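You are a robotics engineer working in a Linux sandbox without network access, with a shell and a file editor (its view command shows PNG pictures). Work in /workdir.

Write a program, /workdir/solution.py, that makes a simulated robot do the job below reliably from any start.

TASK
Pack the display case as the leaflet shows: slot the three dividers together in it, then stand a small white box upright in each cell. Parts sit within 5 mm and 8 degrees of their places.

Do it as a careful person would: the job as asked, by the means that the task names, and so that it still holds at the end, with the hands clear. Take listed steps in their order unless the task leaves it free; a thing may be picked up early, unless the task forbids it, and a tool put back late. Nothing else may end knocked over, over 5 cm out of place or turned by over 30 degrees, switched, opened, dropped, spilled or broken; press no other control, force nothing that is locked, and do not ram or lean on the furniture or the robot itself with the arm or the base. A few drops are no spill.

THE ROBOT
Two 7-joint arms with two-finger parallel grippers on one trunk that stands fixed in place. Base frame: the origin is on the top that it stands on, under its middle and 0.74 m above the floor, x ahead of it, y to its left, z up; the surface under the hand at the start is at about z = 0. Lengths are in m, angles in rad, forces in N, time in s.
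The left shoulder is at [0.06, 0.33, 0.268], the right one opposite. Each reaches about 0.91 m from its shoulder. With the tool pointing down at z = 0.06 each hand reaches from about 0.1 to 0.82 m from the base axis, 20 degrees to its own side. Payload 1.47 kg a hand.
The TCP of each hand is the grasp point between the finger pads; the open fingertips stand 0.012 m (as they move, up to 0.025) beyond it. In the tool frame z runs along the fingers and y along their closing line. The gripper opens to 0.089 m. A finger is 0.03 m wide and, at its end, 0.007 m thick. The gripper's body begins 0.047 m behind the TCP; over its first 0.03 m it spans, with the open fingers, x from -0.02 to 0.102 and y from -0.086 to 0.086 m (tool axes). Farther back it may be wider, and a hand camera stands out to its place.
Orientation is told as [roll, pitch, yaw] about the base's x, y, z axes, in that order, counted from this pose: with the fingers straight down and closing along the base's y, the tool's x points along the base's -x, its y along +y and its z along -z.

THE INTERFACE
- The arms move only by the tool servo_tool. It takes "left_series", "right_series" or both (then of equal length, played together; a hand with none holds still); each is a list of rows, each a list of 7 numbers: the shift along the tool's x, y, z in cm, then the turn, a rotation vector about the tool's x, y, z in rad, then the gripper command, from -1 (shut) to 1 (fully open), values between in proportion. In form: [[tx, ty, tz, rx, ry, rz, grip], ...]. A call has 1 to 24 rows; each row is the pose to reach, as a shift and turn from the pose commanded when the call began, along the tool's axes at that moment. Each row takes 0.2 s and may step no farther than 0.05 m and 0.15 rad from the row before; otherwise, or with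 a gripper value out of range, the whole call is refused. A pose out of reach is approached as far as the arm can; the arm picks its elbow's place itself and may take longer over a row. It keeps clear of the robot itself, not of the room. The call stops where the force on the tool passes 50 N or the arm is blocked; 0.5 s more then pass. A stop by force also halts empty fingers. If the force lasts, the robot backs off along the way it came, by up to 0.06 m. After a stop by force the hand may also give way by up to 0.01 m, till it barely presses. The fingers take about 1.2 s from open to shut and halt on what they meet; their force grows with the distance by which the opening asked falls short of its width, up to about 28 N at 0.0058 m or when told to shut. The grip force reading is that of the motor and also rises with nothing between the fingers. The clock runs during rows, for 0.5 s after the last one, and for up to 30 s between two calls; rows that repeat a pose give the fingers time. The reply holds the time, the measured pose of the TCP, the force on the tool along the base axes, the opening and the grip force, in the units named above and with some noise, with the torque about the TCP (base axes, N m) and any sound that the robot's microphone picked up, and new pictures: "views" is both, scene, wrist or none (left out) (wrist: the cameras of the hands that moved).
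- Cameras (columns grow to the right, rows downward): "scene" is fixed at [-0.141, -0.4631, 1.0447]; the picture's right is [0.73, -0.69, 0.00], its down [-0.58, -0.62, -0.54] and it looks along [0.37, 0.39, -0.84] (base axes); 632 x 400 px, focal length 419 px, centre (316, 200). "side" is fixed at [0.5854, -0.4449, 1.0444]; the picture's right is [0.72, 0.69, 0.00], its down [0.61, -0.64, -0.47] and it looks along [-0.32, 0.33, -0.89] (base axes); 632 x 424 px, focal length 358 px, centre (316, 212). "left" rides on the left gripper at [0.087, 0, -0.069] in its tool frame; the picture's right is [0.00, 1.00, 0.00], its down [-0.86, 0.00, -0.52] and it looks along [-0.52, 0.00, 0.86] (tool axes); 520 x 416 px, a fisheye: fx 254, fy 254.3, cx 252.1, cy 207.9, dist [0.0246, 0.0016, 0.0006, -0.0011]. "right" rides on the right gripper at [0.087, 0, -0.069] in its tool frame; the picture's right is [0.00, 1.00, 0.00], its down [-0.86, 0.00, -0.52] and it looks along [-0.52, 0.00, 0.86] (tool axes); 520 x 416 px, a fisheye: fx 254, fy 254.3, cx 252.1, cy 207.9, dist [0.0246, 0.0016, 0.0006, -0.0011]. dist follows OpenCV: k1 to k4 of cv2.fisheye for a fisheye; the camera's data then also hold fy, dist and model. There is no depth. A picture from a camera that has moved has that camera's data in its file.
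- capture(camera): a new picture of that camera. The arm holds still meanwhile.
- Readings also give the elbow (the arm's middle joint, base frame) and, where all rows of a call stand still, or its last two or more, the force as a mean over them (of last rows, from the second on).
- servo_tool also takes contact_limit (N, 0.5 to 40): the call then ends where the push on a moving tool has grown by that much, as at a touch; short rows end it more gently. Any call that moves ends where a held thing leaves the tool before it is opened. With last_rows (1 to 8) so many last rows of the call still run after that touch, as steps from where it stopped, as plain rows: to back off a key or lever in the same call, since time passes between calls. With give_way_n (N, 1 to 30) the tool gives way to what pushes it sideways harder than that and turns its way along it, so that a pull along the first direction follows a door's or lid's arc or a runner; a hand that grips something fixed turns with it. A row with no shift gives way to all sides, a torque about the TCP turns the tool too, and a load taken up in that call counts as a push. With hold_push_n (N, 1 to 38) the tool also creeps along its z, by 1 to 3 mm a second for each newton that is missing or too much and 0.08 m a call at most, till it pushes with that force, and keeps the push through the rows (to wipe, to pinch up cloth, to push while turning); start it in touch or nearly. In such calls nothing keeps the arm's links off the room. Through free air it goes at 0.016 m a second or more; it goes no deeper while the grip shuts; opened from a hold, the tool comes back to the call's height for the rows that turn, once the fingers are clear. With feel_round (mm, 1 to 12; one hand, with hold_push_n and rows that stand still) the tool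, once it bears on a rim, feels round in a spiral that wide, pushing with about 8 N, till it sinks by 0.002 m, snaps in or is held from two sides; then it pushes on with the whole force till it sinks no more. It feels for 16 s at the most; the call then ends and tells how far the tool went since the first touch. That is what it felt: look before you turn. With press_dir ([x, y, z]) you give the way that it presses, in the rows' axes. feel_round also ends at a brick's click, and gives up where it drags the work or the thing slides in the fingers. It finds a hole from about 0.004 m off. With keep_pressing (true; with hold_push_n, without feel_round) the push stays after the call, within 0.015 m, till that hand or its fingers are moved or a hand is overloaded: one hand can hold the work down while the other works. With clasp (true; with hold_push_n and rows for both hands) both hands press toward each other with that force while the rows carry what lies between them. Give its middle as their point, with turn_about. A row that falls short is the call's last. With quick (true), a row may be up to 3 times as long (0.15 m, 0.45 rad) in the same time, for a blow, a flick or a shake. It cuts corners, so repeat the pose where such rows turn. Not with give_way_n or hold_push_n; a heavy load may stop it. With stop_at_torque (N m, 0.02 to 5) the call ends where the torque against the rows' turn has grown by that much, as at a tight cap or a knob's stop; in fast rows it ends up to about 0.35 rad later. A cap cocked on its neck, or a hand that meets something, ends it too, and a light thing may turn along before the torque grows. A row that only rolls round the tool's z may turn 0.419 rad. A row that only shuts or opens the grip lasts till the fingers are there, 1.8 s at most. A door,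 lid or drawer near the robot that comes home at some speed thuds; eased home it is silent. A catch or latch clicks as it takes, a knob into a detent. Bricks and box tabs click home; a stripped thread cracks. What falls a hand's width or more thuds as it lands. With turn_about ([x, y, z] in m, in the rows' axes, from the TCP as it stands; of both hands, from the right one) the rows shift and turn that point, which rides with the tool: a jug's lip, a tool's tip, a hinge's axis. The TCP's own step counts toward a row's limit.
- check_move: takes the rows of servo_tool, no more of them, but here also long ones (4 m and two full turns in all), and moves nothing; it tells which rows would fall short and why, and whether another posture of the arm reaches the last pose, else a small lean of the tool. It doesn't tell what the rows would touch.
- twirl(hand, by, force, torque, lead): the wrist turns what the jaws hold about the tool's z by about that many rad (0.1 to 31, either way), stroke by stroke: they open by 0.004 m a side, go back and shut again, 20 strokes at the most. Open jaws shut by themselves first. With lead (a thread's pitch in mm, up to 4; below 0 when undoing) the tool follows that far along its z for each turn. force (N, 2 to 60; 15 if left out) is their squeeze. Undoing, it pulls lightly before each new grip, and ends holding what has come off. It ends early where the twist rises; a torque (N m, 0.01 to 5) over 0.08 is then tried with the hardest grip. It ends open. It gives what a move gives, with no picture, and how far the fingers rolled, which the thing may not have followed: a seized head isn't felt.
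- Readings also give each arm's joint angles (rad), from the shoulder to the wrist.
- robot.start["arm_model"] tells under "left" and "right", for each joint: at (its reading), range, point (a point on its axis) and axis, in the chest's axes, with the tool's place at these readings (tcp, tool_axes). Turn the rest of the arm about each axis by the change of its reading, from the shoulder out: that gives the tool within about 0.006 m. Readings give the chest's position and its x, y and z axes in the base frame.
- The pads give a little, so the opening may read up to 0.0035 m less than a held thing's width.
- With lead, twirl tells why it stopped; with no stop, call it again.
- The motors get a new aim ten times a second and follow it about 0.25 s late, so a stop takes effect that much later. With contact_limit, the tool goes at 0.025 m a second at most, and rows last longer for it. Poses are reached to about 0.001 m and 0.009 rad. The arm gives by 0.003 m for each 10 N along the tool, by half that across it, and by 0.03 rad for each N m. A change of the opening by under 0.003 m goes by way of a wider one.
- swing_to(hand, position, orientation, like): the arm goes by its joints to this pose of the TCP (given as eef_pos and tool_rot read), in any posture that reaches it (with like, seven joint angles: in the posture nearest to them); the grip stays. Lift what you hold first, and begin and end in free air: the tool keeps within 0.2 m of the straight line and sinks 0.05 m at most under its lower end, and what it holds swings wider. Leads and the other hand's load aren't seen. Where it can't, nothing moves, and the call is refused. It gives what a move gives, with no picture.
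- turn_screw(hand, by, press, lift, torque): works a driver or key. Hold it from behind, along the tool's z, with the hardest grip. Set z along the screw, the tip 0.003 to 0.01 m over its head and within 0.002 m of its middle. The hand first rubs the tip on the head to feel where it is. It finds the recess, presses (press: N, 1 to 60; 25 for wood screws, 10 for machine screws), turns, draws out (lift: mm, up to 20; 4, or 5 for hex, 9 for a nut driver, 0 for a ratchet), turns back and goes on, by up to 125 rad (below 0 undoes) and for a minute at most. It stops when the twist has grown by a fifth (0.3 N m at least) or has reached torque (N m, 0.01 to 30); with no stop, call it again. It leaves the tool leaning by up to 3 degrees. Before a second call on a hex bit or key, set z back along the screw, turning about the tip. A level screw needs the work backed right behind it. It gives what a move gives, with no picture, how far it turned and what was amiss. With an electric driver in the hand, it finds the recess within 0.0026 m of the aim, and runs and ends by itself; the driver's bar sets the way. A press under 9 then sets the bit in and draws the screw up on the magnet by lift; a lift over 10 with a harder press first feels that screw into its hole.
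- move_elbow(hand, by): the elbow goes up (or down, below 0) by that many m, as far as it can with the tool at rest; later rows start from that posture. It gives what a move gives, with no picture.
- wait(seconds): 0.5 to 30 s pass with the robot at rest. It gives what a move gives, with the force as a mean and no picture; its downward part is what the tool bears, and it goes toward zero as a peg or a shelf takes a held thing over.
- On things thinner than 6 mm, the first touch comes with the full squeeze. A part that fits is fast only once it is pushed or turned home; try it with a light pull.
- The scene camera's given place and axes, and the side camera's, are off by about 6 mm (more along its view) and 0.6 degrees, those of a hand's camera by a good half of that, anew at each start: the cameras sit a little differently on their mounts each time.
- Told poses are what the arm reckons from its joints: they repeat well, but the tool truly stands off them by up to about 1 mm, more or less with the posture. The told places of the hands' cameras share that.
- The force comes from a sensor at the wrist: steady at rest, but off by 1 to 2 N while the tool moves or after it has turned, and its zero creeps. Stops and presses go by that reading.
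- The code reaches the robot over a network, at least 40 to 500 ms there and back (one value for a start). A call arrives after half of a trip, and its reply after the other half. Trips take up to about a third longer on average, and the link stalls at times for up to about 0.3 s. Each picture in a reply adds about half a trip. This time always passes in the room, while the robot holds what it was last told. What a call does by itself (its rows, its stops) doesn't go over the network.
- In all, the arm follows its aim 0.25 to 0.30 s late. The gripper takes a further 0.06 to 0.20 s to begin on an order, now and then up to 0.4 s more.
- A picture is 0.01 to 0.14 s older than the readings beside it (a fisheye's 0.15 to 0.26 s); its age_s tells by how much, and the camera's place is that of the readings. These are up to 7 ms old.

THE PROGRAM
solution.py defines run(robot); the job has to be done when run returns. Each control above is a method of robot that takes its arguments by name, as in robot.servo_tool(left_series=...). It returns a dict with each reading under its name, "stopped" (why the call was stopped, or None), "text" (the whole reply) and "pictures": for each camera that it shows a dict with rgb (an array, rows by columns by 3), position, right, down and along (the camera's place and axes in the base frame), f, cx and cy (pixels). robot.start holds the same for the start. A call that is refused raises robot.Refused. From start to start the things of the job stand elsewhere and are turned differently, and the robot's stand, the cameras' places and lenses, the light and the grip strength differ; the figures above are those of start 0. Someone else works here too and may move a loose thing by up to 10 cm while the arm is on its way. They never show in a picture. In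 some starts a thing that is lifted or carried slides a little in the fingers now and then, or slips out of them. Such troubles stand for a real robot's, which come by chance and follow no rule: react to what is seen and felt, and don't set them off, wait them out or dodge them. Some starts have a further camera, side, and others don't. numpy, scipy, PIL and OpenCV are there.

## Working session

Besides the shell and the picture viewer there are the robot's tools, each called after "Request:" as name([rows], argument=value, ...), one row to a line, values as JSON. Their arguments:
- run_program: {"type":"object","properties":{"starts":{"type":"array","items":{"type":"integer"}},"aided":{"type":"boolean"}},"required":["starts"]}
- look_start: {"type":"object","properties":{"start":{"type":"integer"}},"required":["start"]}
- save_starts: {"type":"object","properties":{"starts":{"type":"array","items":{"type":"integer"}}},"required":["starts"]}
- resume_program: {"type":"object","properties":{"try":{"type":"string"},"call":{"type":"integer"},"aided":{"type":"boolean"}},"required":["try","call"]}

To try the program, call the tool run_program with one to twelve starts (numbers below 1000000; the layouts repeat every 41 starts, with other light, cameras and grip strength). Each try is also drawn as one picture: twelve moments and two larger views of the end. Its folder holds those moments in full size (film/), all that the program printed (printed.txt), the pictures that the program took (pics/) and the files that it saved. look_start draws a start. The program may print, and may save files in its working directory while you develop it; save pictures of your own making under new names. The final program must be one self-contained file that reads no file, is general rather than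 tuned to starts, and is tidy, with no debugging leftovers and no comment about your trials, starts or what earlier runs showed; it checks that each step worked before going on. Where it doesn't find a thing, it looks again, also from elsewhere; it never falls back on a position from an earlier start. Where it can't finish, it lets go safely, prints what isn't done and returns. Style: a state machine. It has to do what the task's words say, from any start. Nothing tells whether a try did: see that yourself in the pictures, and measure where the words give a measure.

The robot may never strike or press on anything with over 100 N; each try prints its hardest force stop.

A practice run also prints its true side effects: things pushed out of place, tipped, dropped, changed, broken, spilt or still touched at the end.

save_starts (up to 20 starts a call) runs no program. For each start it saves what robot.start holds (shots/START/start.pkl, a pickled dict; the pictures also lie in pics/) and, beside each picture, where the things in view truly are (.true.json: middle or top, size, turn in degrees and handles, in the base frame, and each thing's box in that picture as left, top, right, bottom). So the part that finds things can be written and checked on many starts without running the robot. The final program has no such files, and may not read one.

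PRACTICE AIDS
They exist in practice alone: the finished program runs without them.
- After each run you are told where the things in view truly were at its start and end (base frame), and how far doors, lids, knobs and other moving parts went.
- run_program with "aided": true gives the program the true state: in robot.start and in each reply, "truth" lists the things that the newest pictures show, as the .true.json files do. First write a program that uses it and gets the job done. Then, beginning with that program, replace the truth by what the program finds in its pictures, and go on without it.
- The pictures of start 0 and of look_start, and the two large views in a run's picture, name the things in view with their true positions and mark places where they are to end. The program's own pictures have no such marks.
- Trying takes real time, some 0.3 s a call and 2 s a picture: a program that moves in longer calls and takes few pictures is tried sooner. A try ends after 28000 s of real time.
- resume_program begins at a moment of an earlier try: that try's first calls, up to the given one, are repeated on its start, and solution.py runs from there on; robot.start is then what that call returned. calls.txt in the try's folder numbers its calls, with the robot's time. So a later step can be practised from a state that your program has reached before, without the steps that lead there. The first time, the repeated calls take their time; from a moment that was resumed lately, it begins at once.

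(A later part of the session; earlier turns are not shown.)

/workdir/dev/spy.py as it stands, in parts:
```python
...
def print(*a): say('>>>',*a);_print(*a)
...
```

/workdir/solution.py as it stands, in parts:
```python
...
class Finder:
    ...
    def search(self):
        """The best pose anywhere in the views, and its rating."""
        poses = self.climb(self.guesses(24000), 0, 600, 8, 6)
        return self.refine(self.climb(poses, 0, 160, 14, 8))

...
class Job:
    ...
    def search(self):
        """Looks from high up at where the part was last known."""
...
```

Request:
run_program(starts=[136,137,138,139,140,141,142,143,144,145,146,147], aided=true)

```text
start 136: the program ran to its end; ended at 994 s after 494 calls; force stops 0; side effects: none; picture: runs/048_start136/film.png
truly, at the start (base frame, m): short divider middle [0.178, 0.255, 0.052], turned -98.0 degrees; long divider middle [0.24, 0.247, 0.052], turned -98.0 degrees; long divider middle [0.301, 0.238, 0.052], turned -98.0 degrees; small white box middle [0.092, -0.148, 0.058], turned -55.0 degrees; small white box middle [0.116, -0.524, 0.058], turned 153.0 degrees; small white box middle [0.409, -0.377, 0.058], turned 84.0 degrees; small white box middle [0.211, -0.412, 0.058], turned 16.0 degrees; small white box middle [0.281, -0.288, 0.058], turned -170.0 degrees; small white box middle [0.394, -0.563, 0.058], turned 40.0 degrees; leaflet middle [0.534, -0.063, 0.133], turned -89.0 degrees; display case middle [0.285, -0.05, 0.04], turned -90.0 degrees
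truly, at the end (base frame, m): short divider middle [0.194, -0.23, 0.007], turned -176.0 degrees; long divider middle [0.24, 0.247, 0.052], turned -98.0 degrees; long divider middle [0.301, 0.238, 0.052], turned -98.0 degrees; small white box middle [0.461, 0.44, 0.058], turned 0.0 degrees; small white box middle [0.116, -0.524, 0.058], turned 153.0 degrees; small white box middle [0.54, -0.401, 0.058], turned 180.0 degrees; small white box middle [0.211, -0.412, 0.058], turned 16.0 degrees; small white box middle [0.5, 0.28, 0.058], turned -180.0 degrees; small white box middle [0.394, -0.563, 0.058], turned 40.0 degrees; display case middle [0.286, -0.049, 0.04], turned -90.0 degrees
Setback: the short divider is not in the fingers, which stand 0 mm apart
Setback: the short divider is not in the fingers, which stand 0 mm apart
Setback: the left hand met something on its way to the short divider

start 137: the program ran to its end; ended at 1106 s after 613 calls; force stops 0; side effects: spine divider is still touched; picture: runs/048_start137/film.png
truly, at the start (base frame, m): short divider middle [0.197, 0.463, 0.052], turned -117.0 degrees; long divider middle [0.252, 0.435, 0.052], turned -117.0 degrees; long divider middle [0.307, 0.406, 0.052], turned -117.0 degrees; small white box middle [0.11, -0.121, 0.058], turned 77.0 degrees; small white box middle [0.255, -0.374, 0.058], turned -99.0 degrees; small white box middle [0.3, -0.161, 0.058], turned 45.0 degrees; small white box middle [0.349, -0.309, 0.058], turned 75.0 degrees; small white box middle [0.441, -0.103, 0.058], turned -94.0 degrees; small white box middle [0.449, -0.308, 0.058], turned 96.0 degrees; leaflet middle [0.616, 0.156, 0.133], turned -86.0 degrees; display case middle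 [0.285, 0.1, 0.04], turned -90.0 degrees; divider stand middle [0.252, 0.435, 0.015], turned -117.0 degrees; marker pen middle [0.62, -0.47, 0.009], turned -25.0 degrees
truly, at the end (base frame, m): short divider middle [0.331, 0.031, 0.3], turned -151.0 degrees; long divider middle [0.252, 0.435, 0.052], turned -117.0 degrees; long divider middle [0.307, 0.406, 0.052], turned -117.0 degrees; small white box middle [0.11, -0.121, 0.058], turned 77.0 degrees; small white box middle [0.255, -0.374, 0.058], turned -99.0 degrees; small white box middle [0.295, -0.18, 0.058], turned 41.0 degrees; small white box middle [0.349, -0.309, 0.058], turned 75.0 degrees; small white box middle [0.441, -0.103, 0.058], turned -94.0 degrees; small white box middle [0.449, -0.308, 0.058], turned 96.0 degrees; display case middle [0.302, -0.018, 0.068], turned -140.0 degrees; leaflet middle [0.616, 0.156, 0.133], turned -86.0 degrees
Setback: the short divider is not in the fingers, which stand 0 mm apart
Setback: the short divider is not in the fingers, which stand 0 mm apart
Setback: the right hand did not get hold of the short divider
Setback: the short divider is not in the fingers, which stand 71 mm apart
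Setback: the short divider does not go in
Setback: the short divider does not go in

start 138: the program ran to its end; ended at 798 s after 354 calls; force stops 0; side effects: none; picture: runs/048_start138/film.png
truly, at the start (base frame, m): short divider middle [0.281, 0.119, 0.052], turned -112.0 degrees; long divider middle [0.338, 0.096, 0.052], turned -112.0 degrees; long divider middle [0.395, 0.072, 0.052], turned -112.0 degrees; small white box middle [0.457, -0.463, 0.058], turned 178.0 degrees; small white box middle [0.065, -0.48, 0.058], turned -49.0 degrees; small white box middle [0.233, -0.455, 0.058], turned -12.0 degrees; small white box middle [0.328, -0.676, 0.058], turned -75.0 degrees; small white box middle [0.436, -0.554, 0.058], turned 16.0 degrees; small white box middle [0.112, -0.694, 0.058], turned -141.0 degrees; leaflet middle [0.592, -0.191, 0.133], turned -90.0 degrees; divider stand middle [0.338, 0.096, 0.015], turned -112.0 degrees; display case middle [0.285, -0.25, 0.04], turned -90.0 degrees; masking tape middle [0.62, 0.32, 0.013], turned -90.0 degrees
truly, at the end (base frame, m): short divider middle [0.302, -0.074, 0.007], turned -180.0 degrees; long divider middle [0.338, 0.096, 0.052], turned -113.0 degrees; long divider middle [0.395, 0.072, 0.052], turned -113.0 degrees; small white box middle [0.457, -0.463, 0.058], turned 178.0 degrees; small white box middle [0.065, -0.48, 0.058], turned -49.0 degrees; small white box middle [0.233, -0.455, 0.058], turned -12.0 degrees; small white box middle [0.328, -0.676, 0.058], turned -75.0 degrees; small white box middle [0.436, -0.554, 0.058], turned 16.0 degrees; small white box middle [0.112, -0.694, 0.058], turned -141.0 degrees; divider stand middle [0.338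, 0.096, 0.015], turned -112.0 degrees; display case middle [0.285, -0.25, 0.04], turned -90.0 degrees; leaflet middle [0.592, -0.191, 0.133], turned -90.0 degrees
Setback: the short divider is not in the fingers, which stand 0 mm apart

start 139: the program ran to its end; ended at 1088 s after 537 calls; force stops 0; side effects: none; picture: runs/048_start139/film.png
truly, at the start (base frame, m): short divider middle [0.245, 0.557, 0.052], turned -86.0 degrees; long divider middle [0.307, 0.561, 0.052], turned -86.0 degrees; long divider middle [0.369, 0.564, 0.052], turned -86.0 degrees; small white box middle [0.15, -0.134, 0.058], turned -94.0 degrees; small white box middle [0.283, -0.187, 0.058], turned -119.0 degrees; small white box middle [0.45, 0.292, 0.058], turned -104.0 degrees; small white box middle [0.297, -0.034, 0.058], turned -174.0 degrees; small white box middle [0.423, -0.109, 0.058], turned -92.0 degrees; small white box middle [0.525, -0.101, 0.058], turned -103.0 degrees; divider stand middle [0.307, 0.561, 0.015], turned -86.0 degrees; display case middle [0.285, 0.25, 0.04], turned -90.0 degrees; leaflet middle [0.633, 0.224, 0.133], turned -90.0 degrees
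truly, at the end (base frame, m): short divider middle [0.277, 0.075, 0.007], turned 0.0 degrees; long divider middle [0.307, 0.561, 0.052], turned -86.0 degrees; long divider middle [0.369, 0.564, 0.052], turned -86.0 degrees; small white box middle [0.15, -0.134, 0.058], turned -94.0 degrees; small white box middle [0.283, -0.187, 0.058], turned -119.0 degrees; small white box middle [0.45, 0.292, 0.058], turned -104.0 degrees; small white box middle [0.297, -0.034, 0.058], turned -174.0 degrees; small white box middle [0.423, -0.109, 0.058], turned -92.0 degrees; small white box middle [0.525, -0.101, 0.058], turned -103.0 degrees; display case middle [0.286, 0.251, 0.04], turned -90.0 degrees; leaflet middle [0.633, 0.224, 0.133], turned -90.0 degrees
Setback: the short divider is not in the fingers, which stand 0 mm apart
Setback: the short divider is not in the fingers, which stand 0 mm apart
Setback: the right hand met something on its way to the short divider
Setback: the right hand met something on its way to the short divider
Setback: the left hand did not get hold of the short divider
Setback: the left hand did not get hold of the short divider
Setback: the short divider is not in the fingers, which stand 0 mm apart

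start 140: the program ran to its end; ended at 1074 s after 479 calls; force stops 0; side effects: spine divider is still touched; picture: runs/048_start140/film.png
truly, at the start (base frame, m): short divider middle [0.195, 0.565, 0.052], turned -68.0 degrees; long divider middle [0.252, 0.588, 0.052], turned -68.0 degrees; long divider middle [0.31, 0.611, 0.052], turned -68.0 degrees; small white box middle [0.134, -0.034, 0.058], turned -128.0 degrees; small white box middle [0.152, -0.206, 0.058], turned 104.0 degrees; small white box middle [0.255, -0.004, 0.058], turned -81.0 degrees; small white box middle [0.28, -0.171, 0.058], turned -61.0 degrees; small white box middle [0.419, -0.145, 0.058], turned 22.0 degrees; small white box middle [0.416, -0.289, 0.058], turned 15.0 degrees; leaflet middle [0.55, 0.183, 0.133], turned -99.0 degrees; divider stand middle [0.252, 0.588, 0.015], turned -68.0 degrees; display case middle [0.285, 0.25, 0.04], turned -90.0 degrees
truly, at the end (base frame, m): short divider middle [0.283, 0.277, 0.094], turned 0.0 degrees; long divider middle [0.252, 0.588, 0.052], turned -68.0 degrees; long divider middle [0.31, 0.611, 0.052], turned -68.0 degrees; small white box middle [0.539, -0.401, 0.058], turned -135.0 degrees; small white box middle [0.152, -0.206, 0.058], turned 104.0 degrees; small white box middle [0.262, -0.44, 0.058], turned -135.0 degrees; small white box middle [0.28, -0.171, 0.058], turned -61.0 degrees; small white box middle [0.419, -0.145, 0.058], turned 22.0 degrees; small white box middle [0.416, -0.289, 0.058], turned 15.0 degrees; display case middle [0.285, 0.251, 0.04], turned -90.0 degrees; leaflet middle [0.55, 0.183, 0.133], turned -99.0 degrees; divider stand middle [0.252, 0.588, 0.015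], turned -68.0 degrees
Setback: the short divider is not in the fingers, which stand 0 mm apart
Setback: the right hand met something on its way to the short divider
Setback: the left hand met something on its way to the short divider
Setback: the short divider is not in the fingers, which stand 0 mm apart

start 141: the program ran to its end; ended at 1111 s after 558 calls; force stops 0; side effects: none; picture: runs/048_start141/film.png
truly, at the start (base frame, m): short divider middle [0.155, 0.122, 0.052], turned -127.0 degrees; long divider middle [0.205, 0.085, 0.052], turned -127.0 degrees; long divider middle [0.254, 0.048, 0.052], turned -127.0 degrees; small white box middle [0.07, -0.553, 0.058], turned -54.0 degrees; small white box middle [0.305, -0.639, 0.058], turned -97.0 degrees; small white box middle [0.31, -0.482, 0.058], turned -39.0 degrees; small white box middle [0.445, -0.626, 0.058], turned -6.0 degrees; small white box middle [0.454, -0.495, 0.058], turned -59.0 degrees; small white box middle [0.431, -0.722, 0.058], turned -172.0 degrees; leaflet middle [0.613, -0.119, 0.133], turned -96.0 degrees; divider stand middle [0.205, 0.085, 0.015], turned -127.0 degrees; display case middle [0.285, -0.25, 0.04], turned -90.0 degrees
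truly, at the end (base frame, m): short divider middle [0.285, -0.25, 0.047], turned 180.0 degrees; long divider middle [0.417, -0.251, 0.016], turned -90.0 degrees; long divider middle [0.314, -0.251, 0.047], turned -90.0 degrees; small white box middle [0.07, -0.553, 0.058], turned -54.0 degrees; small white box middle [0.305, -0.639, 0.058], turned -97.0 degrees; small white box middle [0.419, 0.041, 0.058], turned 0.0 degrees; small white box middle [0.445, -0.626, 0.058], turned -6.0 degrees; small white box middle [0.418, 0.201, 0.058], turned 135.0 degrees; small white box middle [0.431, -0.722, 0.058], turned -172.0 degrees; display case middle [0.286, -0.25, 0.04], turned -90.0 degrees; leaflet middle [0.613, -0.119, 0.133], turned -96.0 degrees; divider stand middle [0.205, 0.085, 0.015], turned -127.0 degrees
Setback: the short divider is not in the fingers, which stand 0 mm apart
Setback: the long divider is not in the fingers, which stand 0 mm apart
Setback: the long divider is not in the fingers, which stand 0 mm apart
Setback: the long divider is not in the fingers, which stand 0 mm apart

start 142: the program ran to its end; ended at 1150 s after 479 calls; force stops 0; side effects: spine divider is still touched; picture: runs/048_start142/film.png
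truly, at the start (base frame, m): short divider middle [0.178, 0.518, 0.052], turned -68.0 degrees; long divider middle [0.235, 0.542, 0.052], turned -68.0 degrees; long divider middle [0.293, 0.565, 0.052], turned -68.0 degrees; small white box middle [0.106, 0.131, 0.058], turned 15.0 degrees; small white box middle [0.092, -0.087, 0.058], turned -93.0 degrees; small white box middle [0.265, -0.058, 0.058], turned 106.0 degrees; small white box middle [0.365, -0.218, 0.058], turned -64.0 degrees; small white box middle [0.526, 0.051, 0.058], turned -79.0 degrees; small white box middle [0.525, -0.176, 0.058], turned -62.0 degrees; leaflet middle [0.566, 0.385, 0.133], turned -77.0 degrees; display case middle [0.285, 0.25, 0.04], turned -90.0 degrees; divider stand middle [0.235, 0.542, 0.015], turned -68.0 degrees
truly, at the end (base frame, m): short divider middle [0.286, 0.251, 0.047], turned 0.0 degrees; long divider middle [0.235, 0.542, 0.052], turned -68.0 degrees; long divider middle [0.293, 0.565, 0.052], turned -68.0 degrees; small white box middle [0.106, 0.131, 0.058], turned 15.0 degrees; small white box middle [0.092, -0.087, 0.058], turned -93.0 degrees; small white box middle [0.265, -0.058, 0.058], turned 106.0 degrees; small white box middle [0.365, -0.218, 0.058], turned -64.0 degrees; small white box middle [0.382, -0.4, 0.058], turned 180.0 degrees; small white box middle [0.525, -0.176, 0.058], turned -62.0 degrees; display case middle [0.285, 0.25, 0.04], turned -90.0 degrees; leaflet middle [0.566, 0.385, 0.133], turned -77.0 degrees; divider stand middle [0.235, 0.542, 0.015], turned -68.0 degrees
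Setback: the short divider is not in the fingers, which stand 0 mm apart
Setback: the short divider is not in the fingers, which stand 0 mm apart

start 143: the program ran to its end; ended at 1110 s after 486 calls; force stops 0; side effects: none; picture: runs/048_start143/film.png
truly, at the start (base frame, m): short divider middle [0.182, 0.538, 0.052], turned -76.0 degrees; long divider middle [0.242, 0.553, 0.052], turned -76.0 degrees; long divider middle [0.303, 0.568, 0.052], turned -76.0 degrees; small white box middle [0.177, 0.038, 0.058], turned -145.0 degrees; small white box middle [0.107, -0.133, 0.058], turned 56.0 degrees; small white box middle [0.338, -0.004, 0.058], turned -95.0 degrees; small white box middle [0.306, -0.195, 0.058], turned -119.0 degrees; small white box middle [0.49, -0.012, 0.058], turned -16.0 degrees; small white box middle [0.437, -0.212, 0.058], turned 68.0 degrees; leaflet middle [0.555, 0.302, 0.133], turned -81.0 degrees; display case middle [0.285, 0.25, 0.04], turned -90.0 degrees; divider stand middle [0.242, 0.553, 0.015], turned -76.0 degrees
truly, at the end (base frame, m): short divider middle [0.415, 0.25, 0.008], turned 90.0 degrees; long divider middle [0.242, 0.553, 0.052], turned -76.0 degrees; long divider middle [0.302, 0.567, 0.052], turned -76.0 degrees; small white box middle [0.177, 0.038, 0.058], turned -145.0 degrees; small white box middle [0.107, -0.133, 0.058], turned 56.0 degrees; small white box middle [0.3, -0.039, 0.058], turned -180.0 degrees; small white box middle [0.306, -0.195, 0.058], turned -119.0 degrees; small white box middle [0.49, -0.012, 0.058], turned -16.0 degrees; small white box middle [0.437, -0.212, 0.058], turned 68.0 degrees; display case middle [0.284, 0.25, 0.04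], turned -90.0 degrees; leaflet middle [0.561, 0.3, 0.133], turned -81.0 degrees; divider stand middle [0.242, 0.553, 0.015], turned -76.0 degrees
Setback: the short divider is not in the fingers, which stand 0 mm apart
Setback: the short divider is not in the fingers, which stand 0 mm apart

start 144: the program ran to its end; ended at 830 s after 370 calls; force stops 0; side effects: spine divider is still touched; picture: runs/048_start144/film.png
truly, at the start (base frame, m): short divider middle [0.318, 0.604, 0.052], turned -101.0 degrees; long divider middle [0.379, 0.592, 0.052], turned -101.0 degrees; long divider middle [0.44, 0.58, 0.052], turned -101.0 degrees; small white box middle [0.079, 0.119, 0.058], turned -5.0 degrees; small white box middle [0.114, -0.145, 0.058], turned -44.0 degrees; small white box middle [0.253, -0.024, 0.058], turned 161.0 degrees; small white box middle [0.385, -0.009, 0.058], turned 64.0 degrees; small white box middle [0.45, 0.277, 0.058], turned -84.0 degrees; small white box middle [0.436, -0.18, 0.058], turned -68.0 degrees; display case middle [0.285, 0.25, 0.04], turned -90.0 degrees; leaflet middle [0.607, 0.284, 0.133], turned -92.0 degrees; divider stand middle [0.379, 0.592, 0.015], turned -101.0 degrees
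truly, at the end (base frame, m): short divider middle [0.206, 0.439, 0.006], turned 175.0 degrees; long divider middle [0.379, 0.592, 0.052], turned -101.0 degrees; long divider middle [0.44, 0.58, 0.052], turned -101.0 degrees; small white box middle [0.079, 0.119, 0.058], turned -5.0 degrees; small white box middle [0.114, -0.145, 0.058], turned -44.0 degrees; small white box middle [0.253, -0.024, 0.058], turned 161.0 degrees; small white box middle [0.385, -0.009, 0.058], turned 64.0 degrees; small white box middle [0.45, 0.277, 0.058], turned -84.0 degrees; small white box middle [0.436, -0.18, 0.058], turned -68.0 degrees; display case middle [0.284, 0.249, 0.04], turned -90.0 degrees; divider stand middle [0.379, 0.592, 0.015], turned -101.0 degrees
Setback: the short divider is not in the fingers, which stand 0 mm apart
Setback: the short divider is not in the fingers, which stand 0 mm apart

start 145: the program ran to its end; ended at 1028 s after 478 calls; force stops 0; side effects: none; picture: runs/048_start145/film.png
truly, at the start (base frame, m): short divider middle [0.229, 0.377, 0.052], turned -63.0 degrees; long divider middle [0.285, 0.405, 0.052], turned -63.0 degrees; long divider middle [0.34, 0.434, 0.052], turned -63.0 degrees; small white box middle [0.354, -0.014, 0.058], turned 86.0 degrees; small white box middle [0.206, -0.301, 0.058], turned -50.0 degrees; small white box middle [0.275, -0.154, 0.058], turned 40.0 degrees; small white box middle [0.471, -0.335, 0.058], turned -146.0 degrees; small white box middle [0.449, -0.189, 0.058], turned -74.0 degrees; small white box middle [0.043, -0.158, 0.058], turned -170.0 degrees; leaflet middle [0.532, 0.116, 0.133], turned -89.0 degrees; display case middle [0.185, 0.1, 0.04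], turned -90.0 degrees; divider stand middle [0.285, 0.405, 0.015], turned -63.0 degrees
truly, at the end (base frame, m): short divider middle [0.226, -0.087, 0.006], turned 177.0 degrees; long divider middle [0.285, 0.406, 0.052], turned -63.0 degrees; long divider middle [0.34, 0.434, 0.052], turned -63.0 degrees; small white box middle [0.531, -0.495, 0.072], turned 57.0 degrees; small white box middle [0.206, -0.301, 0.058], turned -50.0 degrees; small white box middle [0.34, -0.48, 0.058], turned -45.0 degrees; small white box middle [0.471, -0.335, 0.058], turned -146.0 degrees; small white box middle [0.449, -0.189, 0.058], turned -74.0 degrees; small white box middle [0.5, 0.479, 0.058], turned -45.0 degrees; display case middle [0.186, 0.101, 0.04], turned -90.0 degrees; leaflet middle [0.532, 0.116, 0.133], turned -89.0 degrees
Setback: the short divider is not in the fingers, which stand 0 mm apart
Setback: the left hand met something on its way to the short divider

start 146: the program ran to its end; ended at 918 s after 443 calls; force stops 0; side effects: none; picture: runs/048_start146/film.png
truly, at the start (base frame, m): short divider middle [0.16, 0.588, 0.052], turned -115.0 degrees; long divider middle [0.217, 0.563, 0.052], turned -115.0 degrees; long divider middle [0.273, 0.537, 0.052], turned -115.0 degrees; small white box middle [0.116, 0.041, 0.058], turned -76.0 degrees; small white box middle [0.2, -0.174, 0.058], turned 161.0 degrees; small white box middle [0.447, 0.191, 0.058], turned -105.0 degrees; small white box middle [0.328, -0.185, 0.058], turned -86.0 degrees; small white box middle [0.314, -0.022, 0.058], turned -68.0 degrees; small white box middle [0.544, -0.029, 0.058], turned 79.0 degrees; leaflet middle [0.604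, 0.302, 0.133], turned -90.0 degrees; display case middle [0.285, 0.25, 0.04], turned -90.0 degrees; divider stand middle [0.217, 0.563, 0.015], turned -115.0 degrees
truly, at the end (base frame, m): short divider middle [0.281, 0.085, 0.017], turned -180.0 degrees; long divider middle [0.217, 0.563, 0.052], turned -115.0 degrees; long divider middle [0.273, 0.537, 0.052], turned -115.0 degrees; small white box middle [0.542, -0.44, 0.058], turned -135.0 degrees; small white box middle [0.2, -0.174, 0.058], turned 161.0 degrees; small white box middle [0.34, -0.4, 0.058], turned 90.0 degrees; small white box middle [0.328, -0.185, 0.058], turned -86.0 degrees; small white box middle [0.501, -0.24, 0.058], turned 90.0 degrees; small white box middle [0.544, -0.029, 0.058], turned 79.0 degrees; display case middle [0.284, 0.251, 0.04], turned -90.0 degrees; leaflet middle [0.604, 0.302, 0.133], turned -90.0 degrees
Setback: the short divider is not in the fingers, which stand 0 mm apart
Setback: the short divider is not in the fingers, which stand 0 mm apart
Setback: the left hand met something on its way to the short divider
Setback: the left hand met something on its way to the short divider

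start 147: the program ran to its end; ended at 1016 s after 477 calls; force stops 0; side effects: spine divider is still touched; picture: runs/048_start147/film.png
truly, at the start (base frame, m): short divider middle [0.258, 0.35, 0.052], turned -116.0 degrees; long divider middle [0.314, 0.323, 0.052], turned -116.0 degrees; long divider middle [0.37, 0.296, 0.052], turned -116.0 degrees; small white box middle [0.103, -0.209, 0.058], turned 13.0 degrees; small white box middle [0.214, -0.485, 0.058], turned 57.0 degrees; small white box middle [0.3, -0.249, 0.058], turned 156.0 degrees; small white box middle [0.351, -0.425, 0.058], turned -90.0 degrees; small white box middle [0.438, -0.251, 0.058], turned -125.0 degrees; small white box middle [0.514, -0.408, 0.058], turned 35.0 degrees; leaflet middle [0.611, 0.038, 0.133], turned -91.0 degrees; display case middle [0.285, 0.0, 0.04], turned -90.0 degrees; marker pen middle [0.62, -0.57, 0.009], turned -25.0 degrees
truly, at the end (base frame, m): short divider middle [0.225, -0.183, 0.006], turned 180.0 degrees; long divider middle [0.314, 0.323, 0.052], turned -116.0 degrees; long divider middle [0.37, 0.296, 0.052], turned -116.0 degrees; small white box middle [0.46, 0.12, 0.058], turned 90.0 degrees; small white box middle [0.214, -0.485, 0.058], turned 57.0 degrees; small white box middle [0.539, 0.481, 0.058], turned 135.0 degrees; small white box middle [0.351, -0.425, 0.058], turned -90.0 degrees; small white box middle [0.438, -0.251, 0.058], turned -125.0 degrees; small white box middle [0.514, -0.408, 0.058], turned 35.0 degrees; display case middle [0.284, 0.001, 0.04], turned -90.0 degrees
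Setback: the short divider is not in the fingers, which stand 0 mm apart
Setback: the short divider is not in the fingers, which stand 0 mm apart
```

```bash
cd /workdir/dev; cp bak10/solution_046.py ../solution.py; cat > o5.py <<'E'
import sys,re,glob
for f in sorted(glob.glob(f'/workdir/runs/{sys.argv[1]}_start*/out.txt')):
    s=f.split('start')[1].split('/')[0]
    if sys.argv[2:] and s not in sys.argv[2:]: continue
    o=[];fd=''
    for l in open(f):
        l=re.sub(r'\s+',' ',l).strip()
        if m:=re.match(r'found .* (\d\.\d\d) \[(.*?)\] tilt (\d+)',l): fd=f"({m[2].replace('.','').strip()} t{m[3]})"
        elif l.startswith('DROP'): o.append('\n  '+' '.join(l.split()[1:3]))
        elif m:=re.match(r'\d+ #(\d+) rescue (\w+)(.*)',l):
            x=m[2]
            if x=='seize': x='pinch' if 'first 0' in l else 'span'
            if x=='slide': x=('SHOVE' if 'SHOVE' in l else 'drag')+l.split('array(')[1].replace('.','').replace(')','').replace(' ','')
            o.append(f'#{m[1]}{fd}{x}')
        elif 'Setback' in l and not(o and o[-1][0]=='\n'): o.append('!'+re.sub(r'.*which stand|.*Setback: the|apart','',l)[:28].strip())
        elif ' press ' in l: o.append('PACKED')
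        elif re.search('lay_aside \\w+ ->|remeasure_case \\w+ ->|revisit \\w+ ->',l): o.append(l.split()[2])
        elif l.startswith('DONE') or 'No hand' in l or 'Not in place' in l or 'Error' in l or 'is packed' in l: o.append(l[:40])
    print(s,' '.join(o))
E
python o5.py 048
```

```text
136 
  wedge 0.14 #28(282 -49 73 t8)pinch 
  lean 3 #38(281 -214 19 t64)approach #46(283 -215 17 t69)approach #54(283 -215 17 t69)approach #62(283 -216 16 t68)SHOVE[-66,1] #66(222 -221 16 t72)SHOVE[-106,-0] !left hand met something on #73(222 -221 16 t72)SHOVE[-36,0] DONE TIME
137 
  wedge 0.16 #28(281 100 75 t10)pinch 
  lean 1 #38(284 243 22 t62)span !right hand did not get hold !71 mm #47(264 -49 108 t111)span !short divider does not go i remeasure_case !short divider does not go i DONE TIME
138 
  lean 1 #26(283 -99 36 t34)SHOVE[66,-0] #30(303 -75 6 t85)examine #36(303 -75 6 t85)drag[-26,15] #42(302 -75 7 t82)drag[-26,15] #48(301 -75 8 t83)examine #54(303 -75 7 t85)drag[-26,15] #60(300 -75 6 t84)drag[26,15] DONE TIME
139 
  wedge 0.14 #27(283 270 99 t6)pinch 
  lean 3 #37(287 105 39 t28)pinch !right hand met something on #44(287 104 40 t28)pinch !right hand met something on #51(287 104 40 t28)SHOVE[66,0] #55(323 86 16 t69)SHOVE[36,0] #59(360 79 16 t70)span !left hand did not get hold !left hand did not get hold !0 mm #75(304 85 17 t69)SHOVE[-106,-1] DONE TIME
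140 
  lean 3 #27(284 102 39 t31)pinch !right hand met something on #34(284 102 39 t30)SHOVE[-66,-0] !left hand met something on #41(285 91 30 t49)approach #49(284 85 16 t70)approach #57(286 85 16 t70)SHOVE[-66,0] #61(226 80 16 t69)span 
  wedge 0.08 #73(282 271 94 t5)pinch DONE TIME
141 
  wedge 0.09 revisit PACKED 
  lean 0 #37(416 -254 17 t70)choose 
  lean 1 #48(282 -103 39 t31)pinch 
  wedge 0.08 #60(314 -251 87 t5)pinch PACKED #70(416 -255 17 t68)approach #78(416 -255 18 t69)approach #86(416 -255 17 t69)drag[30,52] DONE TIME
142 
  wedge 0.17 #27(280 235 104 t10)pinch 
  lean 0 #37(398 241 38 t33)SHOVE[1,-106] #45(415 219 16 t70)approach #53(415 218 17 t69)SHOVE[1,-166] #61(448 194 1 t90)drag[15,-26] #65(461 172 0 t90)span DONE TIME
143 
  wedge 0.09 #27(287 233 90 t4)pinch 
  lean 0 #37(413 253 18 t68)approach #45(413 253 19 t66)drag[-15,-26] #49(415 251 10 t78)examine #55(415 251 9 t77)drag[-15,-26] #61(415 251 9 t77)examine #67(415 249 8 t78)drag[-15,-26] #73(415 251 9 t77)examine DONE TIME
144 
  wedge 0.15 #27(289 251 73 t8)pinch 
  lean 1 #37(279 396 40 t28)SHOVE[106,1] #45(279 396 40 t29)SHOVE[106,0] #53(281 396 39 t28)SHOVE[-66,0] #57(220 418 16 t71)SHOVE[-66,0] #61(207 441 5 t84)span DONE TIME
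145 
  lean 3 #28(182 -68 17 t67)approach #36(182 -67 17 t68)approach #44(182 -68 17 t66)approach #52(182 -67 17 t70)SHOVE[106,-1] !left hand met something on #59(182 -68 18 t67)SHOVE[66,-0] #63(185 -69 17 t68)drag[87,-50] #71(186 -76 17 t71)SHOVE[166,10] #79(221 -83 6 t83)drag[30,-52] DONE TIME
146 
  wedge 0.14 #27(288 249 72 t8)pinch 
  lean 3 #37(281 84 17 t69)approach #45(282 83 17 t68)approach #53(281 83 19 t66)SHOVE[66,0] !left hand met something on #60(281 85 16 t70)SHOVE[106,0] !left hand met something on #67(281 85 17 t69)approach DONE TIME
147 
  wedge 0.16 #28(289 -0 73 t9)pinch 
  lean 3 #38(286 -164 22 t60)approach #46(287 -165 17 t68)approach #54(286 -165 17 t69)SHOVE[-166,-1] #62(257 -175 6 t84)drag[-60,0] #66(236 -176 8 t81)drag[-26,-15] #70(224 -180 7 t82)span DONE TIME
```

```bash
cd /workdir/dev; cmp /workdir/solution.py bak10/solution_046.py && echo same; wc -l p*.py; for f in p1_geometry p2_arm p3_plan p3b_rescue p4_vision p4b_fallen p5_job; do echo "== $f"; diff bak10/$f.py $f.py | grep -c '^[<>]'; done
```

```text
same
   189 p1_geometry.py
   253 p2_arm.py
   238 p3_plan.py
   346 p3b_rescue.py
   522 p4_vision.py
   192 p4b_fallen.py
   876 p5_job.py
   445 p5_job_v3.py
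   470 p5_job_v4.py
    18 probe.py
  3549 total
== p1_geometry
0
== p2_arm
0
== p3_plan
2
== p3b_rescue
97
== p4_vision
0
== p4b_fallen
6
== p5_job
56
```

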